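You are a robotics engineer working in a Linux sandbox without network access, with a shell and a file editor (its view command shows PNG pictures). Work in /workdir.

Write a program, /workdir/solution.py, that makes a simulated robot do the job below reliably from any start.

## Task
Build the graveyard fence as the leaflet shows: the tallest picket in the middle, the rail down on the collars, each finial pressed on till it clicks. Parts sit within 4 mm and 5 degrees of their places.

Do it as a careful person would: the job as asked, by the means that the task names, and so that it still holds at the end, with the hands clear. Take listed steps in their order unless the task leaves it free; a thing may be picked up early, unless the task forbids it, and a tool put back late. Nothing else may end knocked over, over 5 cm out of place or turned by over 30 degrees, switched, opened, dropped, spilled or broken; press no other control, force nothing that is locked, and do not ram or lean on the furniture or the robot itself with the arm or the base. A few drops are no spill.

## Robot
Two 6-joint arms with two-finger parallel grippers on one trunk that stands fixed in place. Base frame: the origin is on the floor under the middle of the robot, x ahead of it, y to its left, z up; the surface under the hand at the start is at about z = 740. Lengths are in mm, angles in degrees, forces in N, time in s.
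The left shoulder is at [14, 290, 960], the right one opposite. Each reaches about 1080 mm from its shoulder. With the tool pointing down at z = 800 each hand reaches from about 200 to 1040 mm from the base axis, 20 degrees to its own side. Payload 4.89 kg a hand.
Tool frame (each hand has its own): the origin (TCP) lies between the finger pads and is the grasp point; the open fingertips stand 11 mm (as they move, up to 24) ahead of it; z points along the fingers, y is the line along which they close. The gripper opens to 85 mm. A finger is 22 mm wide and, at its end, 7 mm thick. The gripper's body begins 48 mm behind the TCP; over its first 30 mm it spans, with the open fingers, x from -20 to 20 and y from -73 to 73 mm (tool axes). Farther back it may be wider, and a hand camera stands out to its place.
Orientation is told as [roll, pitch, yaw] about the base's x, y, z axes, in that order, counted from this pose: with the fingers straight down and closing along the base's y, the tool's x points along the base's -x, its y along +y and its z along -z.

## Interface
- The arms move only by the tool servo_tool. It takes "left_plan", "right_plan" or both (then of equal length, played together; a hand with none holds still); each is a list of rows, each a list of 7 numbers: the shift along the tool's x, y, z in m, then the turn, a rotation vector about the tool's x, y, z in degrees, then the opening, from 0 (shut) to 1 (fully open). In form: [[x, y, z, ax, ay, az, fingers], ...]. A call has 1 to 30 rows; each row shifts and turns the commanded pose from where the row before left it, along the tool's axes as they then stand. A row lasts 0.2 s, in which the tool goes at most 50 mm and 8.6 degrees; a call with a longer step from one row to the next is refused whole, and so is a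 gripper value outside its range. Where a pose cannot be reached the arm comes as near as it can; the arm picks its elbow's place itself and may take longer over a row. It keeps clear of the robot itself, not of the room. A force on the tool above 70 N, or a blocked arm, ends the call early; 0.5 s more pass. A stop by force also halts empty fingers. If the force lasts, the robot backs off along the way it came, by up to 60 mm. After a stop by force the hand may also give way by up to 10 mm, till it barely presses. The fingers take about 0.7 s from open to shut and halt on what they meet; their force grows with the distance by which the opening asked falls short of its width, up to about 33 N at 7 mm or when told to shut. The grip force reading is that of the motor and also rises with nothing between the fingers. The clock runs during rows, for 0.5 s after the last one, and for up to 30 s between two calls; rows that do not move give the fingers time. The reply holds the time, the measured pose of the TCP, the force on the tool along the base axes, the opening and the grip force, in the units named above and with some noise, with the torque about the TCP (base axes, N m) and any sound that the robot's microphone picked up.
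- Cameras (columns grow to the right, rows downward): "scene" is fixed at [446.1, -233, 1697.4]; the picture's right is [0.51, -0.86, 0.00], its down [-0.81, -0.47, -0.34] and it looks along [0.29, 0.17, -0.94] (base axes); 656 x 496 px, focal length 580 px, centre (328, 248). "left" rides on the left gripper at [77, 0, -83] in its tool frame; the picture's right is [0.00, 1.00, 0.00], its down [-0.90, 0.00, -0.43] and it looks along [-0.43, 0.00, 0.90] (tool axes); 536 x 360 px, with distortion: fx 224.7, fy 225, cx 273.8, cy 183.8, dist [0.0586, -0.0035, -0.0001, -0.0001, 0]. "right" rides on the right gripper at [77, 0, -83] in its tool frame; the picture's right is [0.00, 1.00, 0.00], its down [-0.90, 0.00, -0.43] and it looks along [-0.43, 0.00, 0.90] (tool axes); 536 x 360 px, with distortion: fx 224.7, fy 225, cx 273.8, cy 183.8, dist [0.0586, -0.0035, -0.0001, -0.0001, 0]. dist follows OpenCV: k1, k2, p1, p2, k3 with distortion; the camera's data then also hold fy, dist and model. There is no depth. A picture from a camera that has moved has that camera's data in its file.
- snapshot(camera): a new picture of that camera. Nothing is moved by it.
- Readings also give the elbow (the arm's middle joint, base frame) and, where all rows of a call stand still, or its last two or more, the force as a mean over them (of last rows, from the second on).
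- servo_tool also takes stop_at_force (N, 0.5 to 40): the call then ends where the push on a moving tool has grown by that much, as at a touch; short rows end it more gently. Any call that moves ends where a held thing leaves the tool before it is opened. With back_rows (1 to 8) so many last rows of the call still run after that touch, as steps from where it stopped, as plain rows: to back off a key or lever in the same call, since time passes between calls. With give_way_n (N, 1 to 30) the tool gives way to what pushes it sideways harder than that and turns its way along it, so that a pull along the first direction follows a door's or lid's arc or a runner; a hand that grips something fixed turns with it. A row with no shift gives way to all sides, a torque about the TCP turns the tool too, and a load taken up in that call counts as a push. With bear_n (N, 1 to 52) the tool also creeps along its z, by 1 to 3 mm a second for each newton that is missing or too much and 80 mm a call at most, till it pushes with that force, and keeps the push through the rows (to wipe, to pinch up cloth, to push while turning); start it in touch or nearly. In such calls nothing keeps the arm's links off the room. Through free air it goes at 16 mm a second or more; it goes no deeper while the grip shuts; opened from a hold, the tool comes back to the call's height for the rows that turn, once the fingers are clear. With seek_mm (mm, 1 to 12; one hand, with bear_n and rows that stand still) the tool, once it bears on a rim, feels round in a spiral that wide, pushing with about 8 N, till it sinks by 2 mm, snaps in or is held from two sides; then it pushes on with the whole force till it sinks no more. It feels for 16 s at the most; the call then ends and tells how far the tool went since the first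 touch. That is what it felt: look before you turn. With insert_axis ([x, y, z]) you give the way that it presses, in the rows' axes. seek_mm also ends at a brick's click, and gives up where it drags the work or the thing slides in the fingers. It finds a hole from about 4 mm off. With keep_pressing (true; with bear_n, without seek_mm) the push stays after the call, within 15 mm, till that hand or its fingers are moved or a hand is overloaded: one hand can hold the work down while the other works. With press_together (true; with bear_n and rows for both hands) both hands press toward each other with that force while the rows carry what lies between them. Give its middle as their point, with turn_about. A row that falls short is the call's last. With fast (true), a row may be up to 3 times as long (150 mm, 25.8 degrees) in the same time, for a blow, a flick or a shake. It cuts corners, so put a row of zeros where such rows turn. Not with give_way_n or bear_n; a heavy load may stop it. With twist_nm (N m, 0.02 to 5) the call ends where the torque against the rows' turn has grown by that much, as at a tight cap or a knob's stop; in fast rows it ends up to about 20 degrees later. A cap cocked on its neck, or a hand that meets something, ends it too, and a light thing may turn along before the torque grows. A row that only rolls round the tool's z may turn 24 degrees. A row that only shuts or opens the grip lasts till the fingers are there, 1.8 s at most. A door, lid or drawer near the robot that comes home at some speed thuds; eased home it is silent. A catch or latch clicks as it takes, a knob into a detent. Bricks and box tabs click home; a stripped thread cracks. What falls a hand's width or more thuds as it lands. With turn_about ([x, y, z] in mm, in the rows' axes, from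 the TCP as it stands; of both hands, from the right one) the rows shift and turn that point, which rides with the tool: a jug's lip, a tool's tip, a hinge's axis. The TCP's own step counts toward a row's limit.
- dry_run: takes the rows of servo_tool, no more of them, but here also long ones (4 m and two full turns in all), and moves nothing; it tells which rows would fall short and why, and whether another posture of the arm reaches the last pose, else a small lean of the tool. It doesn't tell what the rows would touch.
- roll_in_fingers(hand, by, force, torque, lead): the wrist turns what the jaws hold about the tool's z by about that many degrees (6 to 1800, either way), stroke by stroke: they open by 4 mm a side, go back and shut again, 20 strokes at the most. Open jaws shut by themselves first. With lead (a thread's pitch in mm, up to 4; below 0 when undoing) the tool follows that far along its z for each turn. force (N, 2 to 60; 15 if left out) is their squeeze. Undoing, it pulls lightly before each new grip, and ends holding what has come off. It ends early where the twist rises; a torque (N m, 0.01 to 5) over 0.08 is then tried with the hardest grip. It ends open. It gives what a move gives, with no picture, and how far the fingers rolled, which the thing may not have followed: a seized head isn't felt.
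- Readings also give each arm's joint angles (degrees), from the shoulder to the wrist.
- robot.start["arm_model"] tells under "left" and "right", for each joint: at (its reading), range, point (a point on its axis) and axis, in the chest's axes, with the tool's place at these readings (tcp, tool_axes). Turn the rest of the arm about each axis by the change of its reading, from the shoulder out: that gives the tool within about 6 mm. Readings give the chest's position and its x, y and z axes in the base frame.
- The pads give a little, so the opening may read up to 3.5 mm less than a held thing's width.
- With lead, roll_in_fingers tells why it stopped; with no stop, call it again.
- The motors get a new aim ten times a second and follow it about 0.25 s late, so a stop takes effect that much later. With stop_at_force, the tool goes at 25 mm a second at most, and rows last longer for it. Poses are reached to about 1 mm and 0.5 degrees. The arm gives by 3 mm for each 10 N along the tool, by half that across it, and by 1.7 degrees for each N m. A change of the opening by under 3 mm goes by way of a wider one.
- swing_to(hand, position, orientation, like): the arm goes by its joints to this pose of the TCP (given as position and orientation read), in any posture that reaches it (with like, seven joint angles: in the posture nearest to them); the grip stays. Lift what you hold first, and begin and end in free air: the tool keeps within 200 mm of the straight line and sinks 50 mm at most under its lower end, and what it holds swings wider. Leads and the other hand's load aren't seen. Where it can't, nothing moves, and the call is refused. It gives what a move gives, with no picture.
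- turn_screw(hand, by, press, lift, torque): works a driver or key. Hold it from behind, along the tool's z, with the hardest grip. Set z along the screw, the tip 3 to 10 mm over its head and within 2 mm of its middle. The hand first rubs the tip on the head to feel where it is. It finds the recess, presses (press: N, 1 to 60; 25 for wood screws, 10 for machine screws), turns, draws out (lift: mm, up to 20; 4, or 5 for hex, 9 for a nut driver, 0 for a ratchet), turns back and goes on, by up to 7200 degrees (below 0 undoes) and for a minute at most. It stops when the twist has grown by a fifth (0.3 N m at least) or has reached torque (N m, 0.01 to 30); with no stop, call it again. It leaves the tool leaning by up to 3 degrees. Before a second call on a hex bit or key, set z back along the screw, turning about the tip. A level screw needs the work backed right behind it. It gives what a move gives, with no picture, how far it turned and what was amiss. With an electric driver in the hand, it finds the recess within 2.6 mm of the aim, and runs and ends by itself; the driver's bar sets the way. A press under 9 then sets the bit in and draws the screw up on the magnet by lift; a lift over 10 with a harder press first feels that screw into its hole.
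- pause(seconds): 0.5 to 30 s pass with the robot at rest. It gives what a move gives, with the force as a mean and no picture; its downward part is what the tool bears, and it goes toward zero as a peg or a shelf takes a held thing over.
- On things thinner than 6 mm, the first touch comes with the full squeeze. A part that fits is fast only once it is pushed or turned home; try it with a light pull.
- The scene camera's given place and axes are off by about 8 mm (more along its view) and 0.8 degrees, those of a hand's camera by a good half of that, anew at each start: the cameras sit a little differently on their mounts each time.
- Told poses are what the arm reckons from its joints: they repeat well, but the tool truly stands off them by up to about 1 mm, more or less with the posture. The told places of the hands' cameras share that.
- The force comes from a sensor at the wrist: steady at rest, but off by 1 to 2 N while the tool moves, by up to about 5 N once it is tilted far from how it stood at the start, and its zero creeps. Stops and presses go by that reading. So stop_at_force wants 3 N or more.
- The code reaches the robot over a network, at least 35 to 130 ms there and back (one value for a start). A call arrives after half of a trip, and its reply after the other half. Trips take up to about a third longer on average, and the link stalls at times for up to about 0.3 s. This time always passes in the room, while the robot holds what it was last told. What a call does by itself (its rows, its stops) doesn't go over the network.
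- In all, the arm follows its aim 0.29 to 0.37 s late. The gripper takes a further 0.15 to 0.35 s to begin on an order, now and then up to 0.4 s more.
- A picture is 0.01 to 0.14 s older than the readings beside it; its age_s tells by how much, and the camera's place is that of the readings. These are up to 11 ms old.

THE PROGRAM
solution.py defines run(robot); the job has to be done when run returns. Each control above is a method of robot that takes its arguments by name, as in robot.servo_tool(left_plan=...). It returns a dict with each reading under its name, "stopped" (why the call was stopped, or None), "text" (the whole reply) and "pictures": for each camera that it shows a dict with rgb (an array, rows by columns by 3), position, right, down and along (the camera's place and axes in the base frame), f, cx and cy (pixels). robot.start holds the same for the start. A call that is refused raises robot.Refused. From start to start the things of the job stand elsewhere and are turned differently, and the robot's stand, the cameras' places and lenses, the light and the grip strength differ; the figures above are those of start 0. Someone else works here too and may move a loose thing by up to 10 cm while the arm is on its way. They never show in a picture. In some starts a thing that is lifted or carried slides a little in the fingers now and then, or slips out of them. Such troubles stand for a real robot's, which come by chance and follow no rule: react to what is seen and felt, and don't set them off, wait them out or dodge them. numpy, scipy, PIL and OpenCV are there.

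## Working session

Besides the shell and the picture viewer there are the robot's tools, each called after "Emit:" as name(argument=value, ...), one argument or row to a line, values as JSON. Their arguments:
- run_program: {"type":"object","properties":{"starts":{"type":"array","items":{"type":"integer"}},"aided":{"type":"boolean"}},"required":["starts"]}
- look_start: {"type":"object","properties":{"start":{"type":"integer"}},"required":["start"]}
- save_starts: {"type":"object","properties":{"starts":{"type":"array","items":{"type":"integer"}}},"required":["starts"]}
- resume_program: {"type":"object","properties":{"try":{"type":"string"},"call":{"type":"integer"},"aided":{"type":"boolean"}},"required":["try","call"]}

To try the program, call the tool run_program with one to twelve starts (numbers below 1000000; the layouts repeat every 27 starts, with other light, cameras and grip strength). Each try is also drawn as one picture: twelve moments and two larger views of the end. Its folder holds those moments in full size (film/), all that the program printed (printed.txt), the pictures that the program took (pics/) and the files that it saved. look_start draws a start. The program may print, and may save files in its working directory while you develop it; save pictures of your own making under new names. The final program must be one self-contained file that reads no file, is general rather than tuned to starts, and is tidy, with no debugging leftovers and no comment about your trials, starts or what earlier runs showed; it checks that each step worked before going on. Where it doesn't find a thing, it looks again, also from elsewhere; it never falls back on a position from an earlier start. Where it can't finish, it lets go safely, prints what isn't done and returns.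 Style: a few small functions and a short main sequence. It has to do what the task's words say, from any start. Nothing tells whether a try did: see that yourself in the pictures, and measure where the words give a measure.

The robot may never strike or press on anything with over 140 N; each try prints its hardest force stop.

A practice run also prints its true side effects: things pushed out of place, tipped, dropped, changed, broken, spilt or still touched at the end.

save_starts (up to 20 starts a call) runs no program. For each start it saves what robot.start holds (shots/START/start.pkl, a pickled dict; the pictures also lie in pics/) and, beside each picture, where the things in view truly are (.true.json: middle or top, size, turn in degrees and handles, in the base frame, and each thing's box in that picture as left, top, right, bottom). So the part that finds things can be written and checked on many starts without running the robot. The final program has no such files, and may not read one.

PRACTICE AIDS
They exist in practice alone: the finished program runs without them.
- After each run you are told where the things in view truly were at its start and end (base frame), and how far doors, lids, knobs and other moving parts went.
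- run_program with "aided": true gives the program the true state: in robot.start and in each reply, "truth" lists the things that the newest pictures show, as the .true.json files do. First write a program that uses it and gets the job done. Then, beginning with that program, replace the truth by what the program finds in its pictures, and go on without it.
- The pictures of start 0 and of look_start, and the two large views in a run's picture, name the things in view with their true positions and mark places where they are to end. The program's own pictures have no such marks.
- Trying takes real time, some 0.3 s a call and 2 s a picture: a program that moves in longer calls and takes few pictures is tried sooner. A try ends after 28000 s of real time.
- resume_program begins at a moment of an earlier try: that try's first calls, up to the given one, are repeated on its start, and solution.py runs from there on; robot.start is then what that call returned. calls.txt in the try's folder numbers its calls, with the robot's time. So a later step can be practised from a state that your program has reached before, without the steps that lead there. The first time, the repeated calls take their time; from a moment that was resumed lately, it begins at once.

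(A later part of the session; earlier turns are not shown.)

```bash
cd /workdir && wc -l src/*.py && cat src/a_head.py src/b_arm.py
```

```text
   98 src/a_head.py
  140 src/b_arm.py
   89 src/c_parts.py
  161 src/d_see.py
  103 src/e_find.py
  119 src/f_plan.py
  131 src/g_bench.py
  172 src/h_act.py
 1013 total
"""Builds the graveyard fence: pickets into the sill, the rail over them, the finials on top.

Lengths are in mm and angles in degrees. Poses are 4 x 4 matrices in the base frame. The hand
cameras are calibrated on the sill; every part is then located by fitting its outline to the
pictures, on the table and again in the fingers.
"""
from dataclasses import dataclass
from functools import cached_property, lru_cache
from itertools import product

import cv2
import numpy as np
from scipy.ndimage import maximum_filter
from scipy.spatial import ConvexHull, KDTree
from scipy.spatial.transform import Rotation

TABLE_Z = 740.0
BOARD_Z = 749.0
SILL = (340.0, 89.0, 40.0)
RAIL = (320.0, 32.0, 14.0)
PITCH = 66.0
HOLE_DEPTH = 31.5
PICKET_LENGTH = {"tall picket": 215.0, "medium picket": 190.0, "short picket": 165.0}
PICKET_FOR_HOLE = {0: "tall picket", -1: "medium picket", 1: "medium picket",
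                   -2: "short picket", 2: "short picket"}
STEPS = [*((name, hole) for hole, name in PICKET_FOR_HOLE.items()), ("rail", 0),
         *(("finial", hole) for hole in reversed(PICKET_FOR_HOLE))]
COLLAR_TOP = 108.5
SOCKET_DEPTH = 15.5
FULL_OPENING = 85.0
UP = np.array([0.0, 0.0, 1.0])
POINT_DOWN = np.diag([-1.0, 1.0, -1.0, 1.0])


class Setback(Exception):
    """A step did not work out; it may be tried again after a new look."""


# ---------------------------------------------------------------- geometry

def shift(x=0.0, y=0.0, z=0.0):
    pose = np.eye(4)
    pose[:3, 3] = x, y, z
    return pose


def turn(axes, *degrees):
    pose = np.eye(4)
    pose[:3, :3] = Rotation.from_euler(axes, np.squeeze(degrees), degrees=True).as_matrix()
    return pose


def nudge(step):
    """The pose for a shift and a rotation vector, given as six numbers."""
    pose = shift(*step[:3])
    pose[:3, :3] = Rotation.from_rotvec(step[3:], degrees=True).as_matrix()
    return pose


def gap(start, end):
    """The six numbers that nudge one pose into another, along the first one's axes."""
    between = inverse(start) @ end
    return np.r_[between[:3, 3], Rotation.from_matrix(between[:3, :3]).as_rotvec(degrees=True)]


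def apart(start, end):
    """Distance and angle between two poses."""
    step = gap(start, end)
    return np.linalg.norm(step[:3]), np.linalg.norm(step[3:])


def inverse(pose):
    return np.linalg.inv(pose)


def carry(pose, points):
    return np.asarray(points, float) @ pose[:3, :3].T + pose[:3, 3]


def raised(pose, height):
    return shift(z=height) @ pose


def heading(vector):
    return np.degrees(np.arctan2(vector[1], vector[0]))


def box(x, y, z):
    return np.array(list(product(x, y, z)), float)


def lathe(*profile, sides=32):
    """Corners of a round body about the z axis, from (height, radius) pairs."""
    angle = np.linspace(0, 2 * np.pi, sides, endpoint=False)
    return np.vstack([np.c_[r * np.cos(angle), r * np.sin(angle), np.full(sides, h)]
                      for h, r in profile])


# ---------------------------------------------------------------- arms

def hand_boxes(width):
    """Convex blocks that enclose the fingers and the palm at an opening, in the tool frame."""
    half = width / 2
    tip = np.sqrt(57.0 ** 2 - (half - 5) ** 2) - 32.5
    finger = [box((-11, 11), (half, half + 7), (tip - 7, tip)),
              box((-11, 11), (half, half + 14), (tip - 42, tip - 7)),
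              np.vstack([box((-14, 14), (half + 1, half + 27), (tip - 46,)),
                         box((-14, 14), (half + 1, half + 14), (tip - 40,)),
                         box((-20, 20), (8, 68), (-78, -62))])]
    return finger + [block * (1, -1, 1) for block in finger] + [box((-20, 20), (-30, 30), (-78, -48))]


@lru_cache
def hand_blocks(width):
    """The whole hand, with its camera and the last wrist link."""
    rest = [box((61, 96), (-14, 14), (-113, -78)), box((38, 61), (-6, 6), (-122, -98)),
            box((-56, -32), (-16, 16), (-120, -78)), lathe((-290, 42), (-78, 42), sides=12)]
    return [Block(None, corners) for corners in hand_boxes(width) + rest]


class Arm:
    """One arm with its gripper and hand camera.

    A posture is (swing of the arm's plane, the wrist's distance and height in that plane,
    the three wrist angles)."""

    def __init__(self, robot, side):
        self.robot, self.side, self.reply = robot, side, robot.start
        model = robot.start["arm_model"][side]
        point, axis, tcp = (np.array(model[key]) for key in ("point", "axis", "tcp"))
        self.base = point[0] + robot.start["chest position"]
        self.span = sum(np.linalg.norm(np.cross(point[j] - point[i], axis[1]))
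                        for i, j in ((1, 3), (3, 4)))
        self.offset = (tcp - point[0]) @ axis[1]
        self.wrist_link = abs((point[6] - point[5]) @ axis[5])
        self.hand_length = (tcp - point[5]) @ model["tool_axes"][2]
        picture = robot.start["pictures"][side]
        camera = shift(*picture["position"])
        camera[:3, :3] = np.transpose([picture["right"], picture["down"], picture["along"]])
        self.mount = self.told_mount = inverse(self.pose) @ camera
        self.wood = wood_tone(picture["rgb"])
        self.aim, self.opening = self.pose, FULL_OPENING
        self.calibrated = False
        self.load = self.hold = None
        self.heard = ""

    def reading(self, name):
        return self.reply[f"{self.side}_{name}"]

    @property
    def pose(self):
        return shift(*self.reading("position")) @ turn("xyz", *self.reading("orientation")) @ POINT_DOWN

    @property
    def holding(self):
        return self.load is not None and abs(self.reading("grip_width") - HELD_WIDTH[self.load.kind]) < 3.5

    def posture(self, pose):
        wrist = pose[:3, 3] - self.hand_length * pose[:3, 2] - self.base
        out = np.sqrt(max(wrist[0] ** 2 + wrist[1] ** 2 - self.offset ** 2, 1.0))
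        swing = heading(wrist) - np.degrees(np.arctan2(self.offset, out))
        rest = (turn("z", -swing) @ pose @ POINT_DOWN)[:3, :3]
        pitch = np.arctan2(rest[0, 2], rest[2, 2])
        angles = np.degrees([pitch, -np.arcsin(np.clip(rest[1, 2], -1, 1)), np.arctan2(rest[1, 0], rest[1, 1])])
        return np.r_[swing, out - self.wrist_link * np.cos(pitch), wrist[2] + self.wrist_link * np.sin(pitch), angles]

    def joints(self, posture):
        """Frames of the wrist's first joint, of the wrist's middle and of the tool."""
        swing, out, height, pitch, roll, spin = posture
        first = shift(*self.base) @ turn("z", swing) @ shift(out, self.offset, height) @ turn("y", pitch)
        middle = first @ shift(x=self.wrist_link) @ turn("XZ", roll, spin)
        return first, middle, middle @ shift(z=-self.hand_length) @ POINT_DOWN

    def strain(self, *poses):
        """How awkward the worst of these poses is: 0 if easy, infinite if out of reach."""
        worst = 0.0
        for pose in poses:
            _, out, height, pitch, roll, spin = self.posture(pose)
            slack = self.span - np.hypot(out, height)
            if not 3 < slack < 560 or out < 80 or not -100 < pitch < 65 or abs(roll) > 60 or abs(spin) > 165:
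                return np.inf
            across = pose[1, 3] - self.base[1]
            worst = max(worst, 2 * np.exp(-slack / 12) + (roll / 60) ** 2 + (spin / 150) ** 2 + (across / 1200) ** 2)
        return worst

    def sweep(self, start, end):
        """Poses along a straight line, with the wrist's joints turning evenly on the way."""
        first, last = self.posture(start), self.posture(end)
        count = int(max(apart(start, end)[0] / 30, np.abs(last - first)[3:].max() / 6)) + 2
        poses = [self.joints(posture)[2] for posture in np.linspace(first, last, count)]
        for pose, place in zip(poses, np.linspace(start[:3, 3], end[:3, 3], count)):
            pose[:3, 3] = place
        return poses

    def send(self, rows, **options):
        rows = [[*map(float, row), self.opening / FULL_OPENING] for row in rows]
        self.reply = self.robot.servo_tool(**{self.side + "_plan": rows}, **options)
        self.heard += self.reply.get("heard") or ""
        return self.reply["stopped"]

    def follow(self, *poses, step=40.0, **options):
        """Moves along straight lines through the poses; tells whether a touch ended the move.

        Rows count from the arm's aim, which the measured pose only scatters around."""
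        rows, stopped = [], None
        for start, end in zip((self.aim, *poses), poses):
            whole = gap(start, end)
            count = int(max(np.linalg.norm(whole[:3]) / step, np.linalg.norm(whole[3:]) / 8)) + 1
            for done in range(count):
                along = nudge(whole * done / count)[:3, :3].T @ whole[:3]
                rows.append(np.r_[along / 1000, whole[3:]] / count)
        rows.append(np.zeros(6))
        while rows and not stopped:
            stopped, rows = self.send(rows[:30], **options), rows[30:]
        miss = max(apart(poses[-1], self.pose))
        self.aim = self.pose if stopped or miss > 2 else poses[-1] @ nudge(0.4 * gap(poses[-1], self.pose))
        if stopped and "as was asked" not in stopped:
            raise Setback(stopped)
        return bool(stopped)

    def settle(self, pose):
        """Goes to a pose nearby and makes sure of having reached it."""
        for _ in range(3):
            if max(apart(self.pose, pose)) < 0.8:
                return
            self.follow(pose, step=15)
        if max(apart(self.pose, pose)) > 3:
            raise Setback(f"the {self.side} arm falls short")

    def look(self):
        return View(self, self.robot.snapshot(camera=self.side)["pictures"][self.side])

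    def grip(self, width):
        if width != self.opening:
            self.opening = width
            self.send([np.zeros(6)])
```

```bash
cd /workdir && cat src/c_parts.py src/d_see.py
```

```text
# ---------------------------------------------------------------- parts

class Block:
    """A convex piece of a body. Only those with a colour are looked for in pictures."""

    def __init__(self, colour, corners):
        self.colour, self.corners, self.solid = colour, corners, np.ptp(corners, axis=0).min() > 1
        self.planes = np.unique(ConvexHull(corners).equations.round(4), axis=0)

    def distance(self, points):
        """At least how far each point is from the block; negative inside it."""
        return (points @ self.planes[:, :3].T + self.planes[:, 3]).max(axis=1)

    @cached_property
    def skin(self):
        """Points all over the surface, about 5 mm apart."""
        spans = zip(self.corners.min(axis=0), self.corners.max(axis=0))
        grid = box(*(np.linspace(low, high, int((high - low) / 5) + 2) for low, high in spans))
        nearest = self.planes[(grid @ self.planes[:, :3].T + self.planes[:, 3]).argmax(axis=1), :3]
        distance = self.distance(grid)
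        return (grid - nearest * distance[:, None])[abs(distance) < 3]

    def entry(self, eye, rays):
        """At which multiple of its length each ray enters the block; infinite if it misses."""
        slope = rays @ self.planes[:, :3].T + 1e-12
        reach = -(self.planes @ np.r_[eye, 1]) / slope
        enter, leave = np.where(slope < 0, reach, 0).max(1), np.where(slope > 0, reach, np.inf).min(1)
        return np.where(enter < leave, enter, np.inf)


def bar(colour, size, bottom=0.0):
    length, width, height = size
    return Block(colour, box((-length / 2, length / 2), (-width / 2, width / 2), (bottom, height)))


def picket(length):
    return [Block("dark", lathe((0, 6.5), (1.5, 7.5), (length - 6, 7.5), (length, 5))),
            Block("red", lathe((99.5, 7.6), (105, 11.5), (COLLAR_TOP, 11.5)))]


SHAPES = {
    "sill": [bar(None, (*SILL[:2], SILL[2] - 1.8)), bar("grey", SILL, bottom=SILL[2] - 0.1),
             *(Block("dark", lathe((38.4, 8), (38.5, 8)) + (hole * PITCH, 0, 0)) for hole in PICKET_FOR_HOLE)],
    "rail": [bar("red", RAIL)],
    "finial": [Block("brass", lathe((0, 11.75), (20, 11.75))),
               Block("brass", lathe((18, 11.75), (19.5, 13), (22, 11.5), (24, 6))),
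               Block("brass", lathe((27, 5.5), (31, 10), (35, 11.5), (39, 9.5), (44, 5))),
               Block("brass", lathe((44, 5), (56, 1.2)))],
    **{name: picket(length) for name, length in PICKET_LENGTH.items()}}


RESTS = {"sill": [shift(z=TABLE_Z)],
         "rail": [shift(z=BOARD_Z + 3)],
         "finial": [shift(z=BOARD_Z - 4), shift(z=BOARD_Z + 8) @ turn("y", 96)],
         **{name: [shift(z=BOARD_Z + 11) @ turn("y", 90)] for name in PICKET_LENGTH}}
RACK_BARS = np.vstack([Block(None, box((-3, 8), (-25, 25), (start, start + 10))).skin for start in (16, 128)])


@dataclass(eq=False)
class Part:
    """A part of the kit. Its origin is the middle of its foot, and z runs up from there."""
    name: str
    pose: np.ndarray

    @property
    def kind(self):
        return self.name.split()[-1]

    @property
    def upright(self):
        return self.kind == "finial" and self.pose[2, 2] > 0.95

    @property
    def blocks(self):
        return SHAPES[self.name]

    @property
    def skin(self):
        return carry(self.pose, np.vstack([block.skin for block in self.blocks]))

    @property
    def middle(self):
        return self.skin.mean(axis=0)

    def distance(self, points):
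        local = carry(inverse(self.pose), np.atleast_2d(points))
        return np.min([block.distance(local) for block in self.blocks], axis=0)


# ---------------------------------------------------------------- seeing

# Log brightness, log red/green and log green/blue, less those of bare wood; then their spreads.
PALETTE = {"wood": ((0.0, 0.0, 0.0), (0.38, 0.055, 0.06)),
           "grey": ((-0.48, -0.055, -0.125), (0.30, 0.05, 0.05)),
           "dark": ((-1.45, -0.05, -0.14), (0.45, 0.11, 0.12)),
           "white": ((0.10, -0.03, -0.14), (0.25, 0.05, 0.05)),
           "red": ((-0.70, 0.40, 0.09), (0.55, 0.12, 0.12)),
           "brass": ((-0.75, 0.21, 0.66), (0.55, 0.10, 0.21)),
           "other": ((-0.50, 0.0, 0.0), (4.0, 4.0, 4.0))}


def tones(rgb):
    red, green, blue = np.log(cv2.GaussianBlur(rgb.astype(np.float32), (0, 0), 0.7) + 3).transpose(2, 0, 1)
    return np.dstack([(red + green + blue) / 3, red - green, green - blue])


def wood_tone(rgb):
    """How a camera renders bare wood, from a picture that shows plenty of it."""
    tone = tones(rgb)
    return np.median(tone[(abs(tone[..., 1:] - (0.06, 0.26)) < 0.12).all(axis=2) & (tone[..., 0] > 4.4)], axis=0)


def colour_shares(rgb, wood):
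    """For each colour of the kit and its surroundings, how well each pixel matches it (0 to 1)."""
    tone = tones(rgb) - wood
    bare = (abs(tone) < (0.7, 0.05, 0.06)).all(axis=2)
    tone[..., 0] -= np.median(tone[bare, 0]) if bare.mean() > 0.08 else 0
    odds = {name: np.exp(-0.5 * (((tone - middle) / spread) ** 2).sum(axis=2))
            for name, (middle, spread) in PALETTE.items()}
    odds["other"] *= 0.001
    total = sum(odds.values())
    shares = {name: value / total for name, value in odds.items()}
    shares["relief"] = np.hypot(*np.gradient(cv2.GaussianBlur(tone[..., 0], (0, 0), 1.5)))
    return {name: share.astype(np.float32) for name, share in shares.items()}


def sample(image, pixels):
    return cv2.remap(image, pixels.astype(np.float32), None, cv2.INTER_LINEAR, borderMode=cv2.BORDER_REPLICATE)


class View:
    """A picture from a hand camera, with the pose that the hand had."""

    def __init__(self, arm, picture):
        self.arm, self.tool, self.lens = arm, arm.pose, picture
        self.rgb = picture["rgb"].astype(np.float32)
        self.shares = colour_shares(self.rgb, arm.wood)
        self.load = [Part(arm.load.name, self.tool @ arm.hold)] if arm.load else []
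        self.hand = [carry(self.tool, corners) for corners in hand_boxes(arm.reading("grip_width"))]

    @property
    def margin(self):
        """Each pixel's distance from the fingers or the picture's border."""
        clear = np.pad(np.ones(np.subtract(self.rgb.shape[:2], 2), np.uint8), 1)
        for corners in self.hand:
            cv2.fillConvexPoly(clear, cv2.convexHull(self.project(corners).astype(np.int32)), 0)
        return cv2.distanceTransform(clear, cv2.DIST_L2, 3)

    def project(self, points, camera=None):
        """Pixels of points; those beside or behind the camera land far outside the picture."""
        local = carry(inverse(self.tool @ self.arm.mount if camera is None else camera), points)
        flat = np.clip(local[..., :2] / np.maximum(local[..., 2:], 1), -2.5, 2.5)
        square = (flat ** 2).sum(-1, keepdims=True)
        lens = self.lens
        bent = flat * (1 + lens["dist"][0] * square + lens["dist"][1] * square ** 2)
        return bent * (lens["f"], lens["fy"]) + (lens["cx"], lens["cy"])

    def outline(self, part, others):
        """Points on a part's visible outline: place, pixel, outward direction there, colour."""
        camera = self.tool @ self.arm.mount
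        eye, margin, rims = camera[:3, 3], self.margin, []
        for block in (block for block in part.blocks if block.colour):
            corners = carry(part.pose, block.corners)
            local = carry(inverse(camera), corners)
            flat = local[:, :2] / np.maximum(local[:, 2:], 5)
            ring = cv2.convexHull(flat.astype(np.float32), returnPoints=False)[:, 0]
            ring = np.r_[ring, ring[0]]
            spans = np.linalg.norm(np.diff(corners[ring], axis=0), axis=1)
            run = np.r_[0, np.cumsum(spans)]
            marks = np.arange(1, run[-1], 5 if len(corners) == 8 else 2)
            points, ahead = (np.transpose([np.interp(m, run, c) for c in corners[ring].T]) for m in (marks, marks + 0.01))
            outward = np.cross(ahead - points, points - eye)
            outward *= np.sign((outward * (points - corners.mean(0))).sum(1))[:, None]
            outward /= np.linalg.norm(outward, axis=1)[:, None] + 1e-12
            pixels = self.project(points)
            along = self.project(ahead) - pixels
            normals = along[:, ::-1] * (1, -1) / (np.linalg.norm(along, axis=1)[:, None] + 1e-12)
            normals *= np.sign((normals * (self.project(points + 0.1 * outward) - pixels)).sum(1))[:, None]
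            beside = points + outward * np.linalg.norm(points - eye, axis=1)[:, None] * 2.5 / self.lens["f"]
            keep = sample(margin, pixels[None])[0] > 4
            for body in {part, *others, *self.load}:
                back = inverse(body.pose)
                origin = carry(back, eye)
                for other in body.blocks:
                    if other.solid and keep.any() and not (body is part and other is block):
                        alike = other.colour == block.colour
                        entry = other.entry(origin, carry(back, (beside if alike else points)[keep]) - origin)
                        keep[keep] = entry > (1e9 if alike else 0.99)
            rims.append((points[keep], pixels[keep], normals[keep], block.colour))
        return [rim for rim in rims if len(rim[0])]

    def edges(self, pixels, normals, colour, reach):
        """How far out along each normal the colour really ends; NaN where it does not."""
        steps = np.arange(-reach - 3, reach + 3.1, 0.5)
        lines = pixels[:, None] + steps[:, None] * normals[:, None]
        side = normals[:, None, ::-1] * (0.7, -0.7)
        rgb, share = (sample(image, lines + side) + sample(image, lines - side) for image in (self.rgb, self.shares[colour]))
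        slope = np.linalg.norm(rgb[:, 7:-3] - rgb[:, 3:-7], axis=2)
        peak = (slope[:, 1:-1] >= slope[:, :-2]) & (slope[:, 1:-1] >= slope[:, 2:])
        ends = (share[:, 1:-11] + share[:, 3:-9]) / 4 * (1 - 0.17 * (share[:, 9:-3] + share[:, 11:-1]))
        merit = peak * np.minimum(ends, 0.6) * slope[:, 1:-1] * np.exp(-0.5 * (steps[6:-6] / reach) ** 2)
        rows, best = np.arange(len(pixels)), merit.argmax(1)
        before, top, after = (slope[rows, best + k] for k in range(3))
        offset = steps[6 + best] + np.clip(0.25 * (after - before) / (2 * top - before - after + 1e-6), -0.5, 0.5)
        return np.where(merit[rows, best] > 4, offset, np.nan)


def fit(part, views, leeway, others=(), frame=None, mount_leeway=np.zeros(6), reaches=(10, 6, 3, 2)):
    """Moves a part till its outline lies on the edges in the views.

    The leeway is how far it may be off, along and about the axes of a frame. With mount leeway
    the camera's place on the hand is corrected too. Returns the numbers of outline points that
    then lie on an edge and that do not."""
    frame = shift(*part.middle) if frame is None else frame
    arm, first, mount = views[0].arm, inverse(frame) @ part.pose, views[0].arm.mount
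    scale = np.diag(np.r_[leeway, mount_leeway, 0.3])
    scale = scale[:, scale.any(axis=0)]
    guess, found = np.zeros(scale.shape[1]), np.zeros(0)

    def misfit(guess):
        step = scale @ guess
        part.pose, arm.mount = frame @ nudge(step[:6]) @ first, mount @ nudge(step[6:12])
        return np.concatenate([((view.project(carry(part.pose, points)) - targets) * normals).sum(1)
                               for view, points, targets, normals in matches]) + step[12]

    for reach in reaches:
        matches = []
        for view in views:
            for points, pixels, normals, colour in view.outline(part, others):
                targets = pixels + normals * view.edges(pixels, normals, colour, reach)[:, None]
                matches.append((view, carry(inverse(part.pose), points), targets, normals))
        if not matches:
            return 0, 0
        errors = misfit(guess)
        seen = np.isfinite(errors)
        slopes = np.transpose([misfit(guess + 0.01 * unit) - errors for unit in np.eye(len(guess))])[seen] / 0.01
        change = np.zeros(len(guess))
        for width in np.geomspace(reach, reach / 4, 5):
            weighted = slopes.T / (1 + ((errors[seen] + slopes @ change) / width) ** 2)
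            change = -np.linalg.solve(weighted @ slopes + np.eye(len(guess)), weighted @ errors[seen] + guess)
        guess += change
        found = abs(misfit(guess)) < 1.2
    return found.sum(), (~found).sum()


def convincing(counts):
    hits, misses = counts
    return hits > 20 + misses
```

```bash
cd /workdir && cat src/e_find.py src/f_plan.py
```

```text
# ---------------------------------------------------------------- finding

CELL = 3.0
GRID = np.stack(np.meshgrid(np.arange(300, 1200, CELL), np.arange(-750, 550, CELL), indexing="ij"), axis=-1)


def level(height):
    return np.dstack([GRID, np.full(GRID.shape[:2], height)])


def from_above(views, colour, height, hidden=()):
    """Each view's share of a colour on a level plane, and the weight that it deserves there."""
    plane, shares, weights = level(height), [], []
    for view in views:
        margin = view.margin
        for part in hidden:
            cv2.fillConvexPoly(margin, cv2.convexHull(view.project(part.skin).astype(np.int32)), 0)
        pixels = view.project(plane)
        shares.append(sample(view.shares[colour], pixels))
        weights.append((sample(cv2.erode(margin, np.ones((9, 9))), pixels) > 0)
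                       / np.linalg.norm((plane - view.tool[:3, 3]) / 300, axis=2) ** 2)
    return np.array(shares), np.array(weights)


def mosaic(views, colour, height, hidden=()):
    shares, weights = from_above(views, colour, height, hidden)
    return ((shares * weights).sum(axis=0) / (weights.sum(axis=0) + 1e-6)).astype(np.float32)


def sightings(name, rest, views, hidden=(), most=14):
    """Poses at which the views show something like a part that rests in a given way, best first."""
    blocks = [block for block in SHAPES[name] if block.colour]
    corners = carry(rest, np.vstack([block.corners for block in blocks]))
    middle = (corners.min(axis=0) + corners.max(axis=0)) / 2
    maps = {colour: mosaic(views, colour, middle[2], hidden) for colour in {block.colour for block in blocks}}
    length, width = np.ptp(corners[:, :2], axis=0)
    half = int(length / 2 / CELL) + 8
    angles = np.linspace(0, 360, int(length / 3) if length > 1.5 * width else 1, endpoint=False)
    poses, scores = [turn("z", angle) @ shift(*-middle[:2]) @ rest for angle in angles], []
    for pose in poses:
        stencil = np.zeros((2 * half + 1,) * 2, np.uint8)
        for block in blocks:
            outline = (carry(pose, block.corners)[:, 1::-1] / CELL + half).round().astype(np.int32)
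            cv2.fillConvexPoly(stencil, cv2.convexHull(outline), list(maps).index(block.colour) + 1)
        around = (cv2.dilate(stencil, np.ones((9, 9))) > 0) & (stencil == 0)
        scores.append(0)
        for number, (colour, image) in enumerate(maps.items(), 1):
            kernel = (stencil == number) / (stencil == number).sum() - around / around.sum()
            scores[-1] += cv2.filter2D(image, -1, kernel) * (1 if colour == blocks[0].colour else 0.4)
    scores = np.array(scores)
    peaks = np.argwhere((scores == maximum_filter(scores, (3, 7, 7), mode="wrap")) & (scores > 0.25))
    peaks = sorted(peaks, key=lambda peak: -scores[tuple(peak)])[:most]
    return [shift(*GRID[row, column]) @ poses[angle] for angle, row, column in peaks]


def find_parts(names, views, known):
    """As many of the named parts as the views show, apart from those that are known."""
    rated = []
    for name in sorted(set(names)):
        for rest in RESTS[name]:
            for pose in sightings(name, rest, views, known):
                part = Part(name, pose)
                hits, misses = fit(part, views, (8, 8, 8, 8, 8, 8), known, reaches=(8, 5, 3, 2))
                if part.upright:
                    height = min((TABLE_Z, BOARD_Z), key=lambda z: abs(z - part.pose[2, 3]))
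                    part.pose = shift(*part.middle[:2], height)
                    hits, misses = fit(part, views, (3, 3, 0.5, 0, 0, 0), known, reaches=(3, 2))
                if convincing((hits, misses)) and TABLE_Z - 20 < part.skin[:, 2].min() < BOARD_Z + 45:
                    rated.append((hits - misses, part))
    wanted, found = list(names), []
    for _, part in sorted(rated, key=lambda entry: -entry[0]):
        if part.name in wanted and all(other.distance(part.middle) > 9 for other in found):
            wanted.remove(part.name)
            found.append(part)
    return found


def find_clutter(views, parts):
    """Points on all else that stands on the table. What is white is the leaflet, leaning back."""
    shares, weights = from_above(views, "wood", TABLE_Z, parts)
    bare = (shares * (weights > 0)).max(axis=0) > 0.5
    covered = cv2.morphologyEx(np.uint8(weights.any(axis=0) & ~bare), cv2.MORPH_OPEN, np.ones((7, 7)))
    covered = cv2.morphologyEx(covered, cv2.MORPH_CLOSE, np.ones((23, 23))) > 0
    _, patches, sizes, _ = cv2.connectedComponentsWithStats(cv2.erode(np.uint8(bare), np.ones((5, 5))))
    table = np.zeros(bare.shape, np.uint8)
    wood = cv2.findNonZero(np.uint8(patches == 1 + sizes[1:, cv2.CC_STAT_AREA].argmax()))
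    cv2.fillConvexPoly(table, cv2.convexHull(wood), 1)
    ahead = GRID[..., 0]
    covered &= ahead > np.where(table, ahead, np.inf).min(axis=0) + 20
    depth = ahead - np.maximum.accumulate(np.where(covered, 0, ahead), axis=0)
    white = cv2.dilate(cv2.blur(mosaic(views, "white", TABLE_Z, parts), (9, 9)), np.ones((15, 15))) > 0.3
    height = np.where(white, np.minimum(2.4 * depth, 275), 100)
    cells = np.dstack([GRID, height])[::3, ::3][covered[::3, ::3]]
    return np.vstack([cells * (1, 1, share) + TABLE_Z * UP for share in (0.5, 1)])


def find_free_spots(views):
    """Places where the table or the board is bare and level."""
    rough = (mosaic(views, "relief", BOARD_Z - 4) > 0.022) | (mosaic(views, "wood", BOARD_Z - 4) < 0.5)
    room = cv2.distanceTransform(np.uint8(~rough), cv2.DIST_L2, 3) * CELL
    return GRID[::6, ::6][room[::6, ::6] > 25]


# ---------------------------------------------------------------- planning

OPENING = {"picket": 34.0, "rail": 50.0, "finial": 46.0}
HELD_WIDTH = {"picket": 15.5, "rail": 32.0, "finial": 25.0}
ENTRY = {"picket": HOLE_DEPTH, "rail": PICKET_LENGTH["tall picket"] - COLLAR_TOP, "finial": SOCKET_DEPTH}
STANDOFF = 80.0


def clearance(arm, tool, width, obstacles, floor, load=()):
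    """The least gap, up to 30 mm, between the hand, wrist or load at a pose and all else."""
    blocks = [*hand_blocks(round(width)), *load]
    corners = np.vstack([block.corners for block in blocks])
    placed = carry(tool, corners)
    near = obstacles.query_ball_point(carry(tool, (0, 0, -70)), 330 if load else 230)
    near = carry(inverse(tool), obstacles.data[near])
    near = near[((near > corners.min(axis=0) - 30) & (near < corners.max(axis=0) + 30)).all(axis=1)]
    first, middle, _ = arm.joints(arm.posture(tool))
    wrist = np.vstack([carry(first, [(0, -arm.offset * share, 0) for share in (0, 0.5, 1)]), middle[:3, 3]])
    return min(30, placed[:, 2].min() - floor, obstacles.query(wrist, distance_upper_bound=95)[0].min() - 60,
               *(block.distance(near).min(initial=30) for block in blocks))


def route(arm, goal, obstacles):
    """Poses that take the hand and its load to a goal, around everything that is known."""
    load = [Block(None, carry(arm.hold, block.corners)) for block in arm.load.blocks] if arm.load else ()
    width, start = arm.reading("grip_width"), arm.pose

    def room(tool):
        return -1 if arm.strain(tool) == np.inf else clearance(arm, tool, width, obstacles, BOARD_Z + 10, load)

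    ends = [(tool[:3, 3], room(tool) - 2) for tool in (start, goal)]
    detours = [(0, 0, 0), (0, 0, 60), (-80, 0, 10), (0, 0, 130), (-100, 0, 110), (0, 0, 220), (-150, 0, 210)]
    for wanted in (22, 8):
        @lru_cache
        def leg(first, first_detour, second, second_detour):
            poses = arm.sweep(*(shift(*detour) @ (start, goal)[end]
                                for end, detour in ((first, first_detour), (second, second_detour))))
            fine = all(room(tool) >= min(wanted, *(gap + 0.15 * np.linalg.norm(tool[:3, 3] - place) for place, gap in ends))
                       for tool in poses)
            return poses if fine else None

        for out, back in sorted(product(detours, detours), key=lambda pair: np.abs(pair).sum()):
            legs = (0, detours[0], 0, out), (1, back, 1, detours[0]), (0, out, 1, back)
            if all(leg(*part) for part in legs):
                return leg(*legs[0]) + leg(*legs[2]) + leg(*legs[1])
    raise Setback(f"no free way for the {arm.side} hand")


def grasps(part):
    """Tool poses in a part's frame, each with a cost for how little it is liked."""
    if part.kind == "rail":
        for out, ahead in product((112, 128, 145), (18, 21)):
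            yield (out - 112) / 12 + (ahead - 18) / 2, shift(-out, 0, RAIL[2] / 2) @ turn("y", -4) @ POINT_DOWN @ shift(z=-ahead)
        return
    if part.kind == "picket":
        choices, liked = product((72, 82), (50, 43, 58, 66, 74), (15, 18, 20.5)), (72, 50, 15)
    else:
        choices, liked = product((19,), (25, 12, 38, 0, 50, 62, 75), (18, 20.5)), (19, 25, 18)
    for height, lean, ahead in choices:
        cost = np.abs(np.subtract((height, lean, ahead), liked)) @ (0.06, 0.025, 0.25)
        yield cost, shift(z=height) @ turn("y", -lean) @ POINT_DOWN @ shift(z=-ahead)


def likenesses(part, pose, rolls=(0,)):
    """Poses in which a part looks the same as in a given one, each with a cost."""
    if part.kind == "rail":
        return [(abs(roll) / 5, pose @ turn("zx", flip, roll)) for flip, roll in product((0, 180), rolls)]
    if abs(pose[2, 2]) > 0.7:
        return [(0, pose @ turn("z", spin)) for spin in range(0, 360, 12)]
    flat = pose @ turn("z", heading(-pose[2, :3]))
    return [(abs(spin) / 15, flat @ turn("z", spin)) for spin in (0, -12, 12)]


def easiest(arm, part, poses, grasp, obstacles, floor, rise):
    """Of these poses of a part, the one at which the hand takes or leaves it with most ease."""
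    def tools(pose):
        return [pose @ grasp @ shift(z=-back) for back in (0, 35, STANDOFF)] + [raised(pose @ grasp, rise)]

    rated = [(cost + arm.strain(*tools(pose)), pose) for cost, pose in poses if (pose @ grasp)[2, 2] < -0.2]
    shut = np.vstack(hand_boxes(HELD_WIDTH[part.kind]))
    best = np.inf, None
    for cost, pose in sorted(rated, key=lambda entry: entry[0]):
        if cost >= best[0]:
            break
        least = 30 if carry(pose @ grasp, shut)[:, 2].min() > floor + 1 else 0
        for tool in tools(pose):
            if least > 3:
                least = min(least, clearance(arm, tool, OPENING[part.kind], obstacles, floor - 12))
        cost += (max(14 - least, 0) / 5) ** 2 if least > 3 else np.inf
        best = min(best, (cost, pose), key=lambda entry: entry[0])
    return best


@dataclass
class Plan:
    """How one arm takes a part from a pose and leaves it in another."""
    cost: float
    arm: Arm = None
    part: Part = None
    grasp: np.ndarray = None
    start: np.ndarray = None
    goal: np.ndarray = None


def plan_move(bench, parts, goal, entry, ignoring=()):
    """The easiest way to bring one of these parts to a goal, which it enters from above."""
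    best = Plan(np.inf)
    for part in parts:
        obstacles = bench.obstacles(part, *ignoring)
        floor = TABLE_Z if part.skin[:, 2].min() < (TABLE_Z + BOARD_Z) / 2 else BOARD_Z
        for (cost, grasp), arm in product(sorted(grasps(part), key=lambda entry: entry[0]), bench.arms):
            if cost < best.cost:
                taking, start = easiest(arm, part, likenesses(part, part.pose), grasp, obstacles, floor, 50)
            if cost < best.cost and cost + taking < best.cost:
                leaving, end = easiest(arm, part, likenesses(part, goal, (0, -3, 3, -6, 6)), grasp, obstacles, TABLE_Z, entry + 10)
                best = min(best, Plan(cost + taking + leaving, arm, part, grasp, start, end), key=lambda plan: plan.cost)
    return best
```

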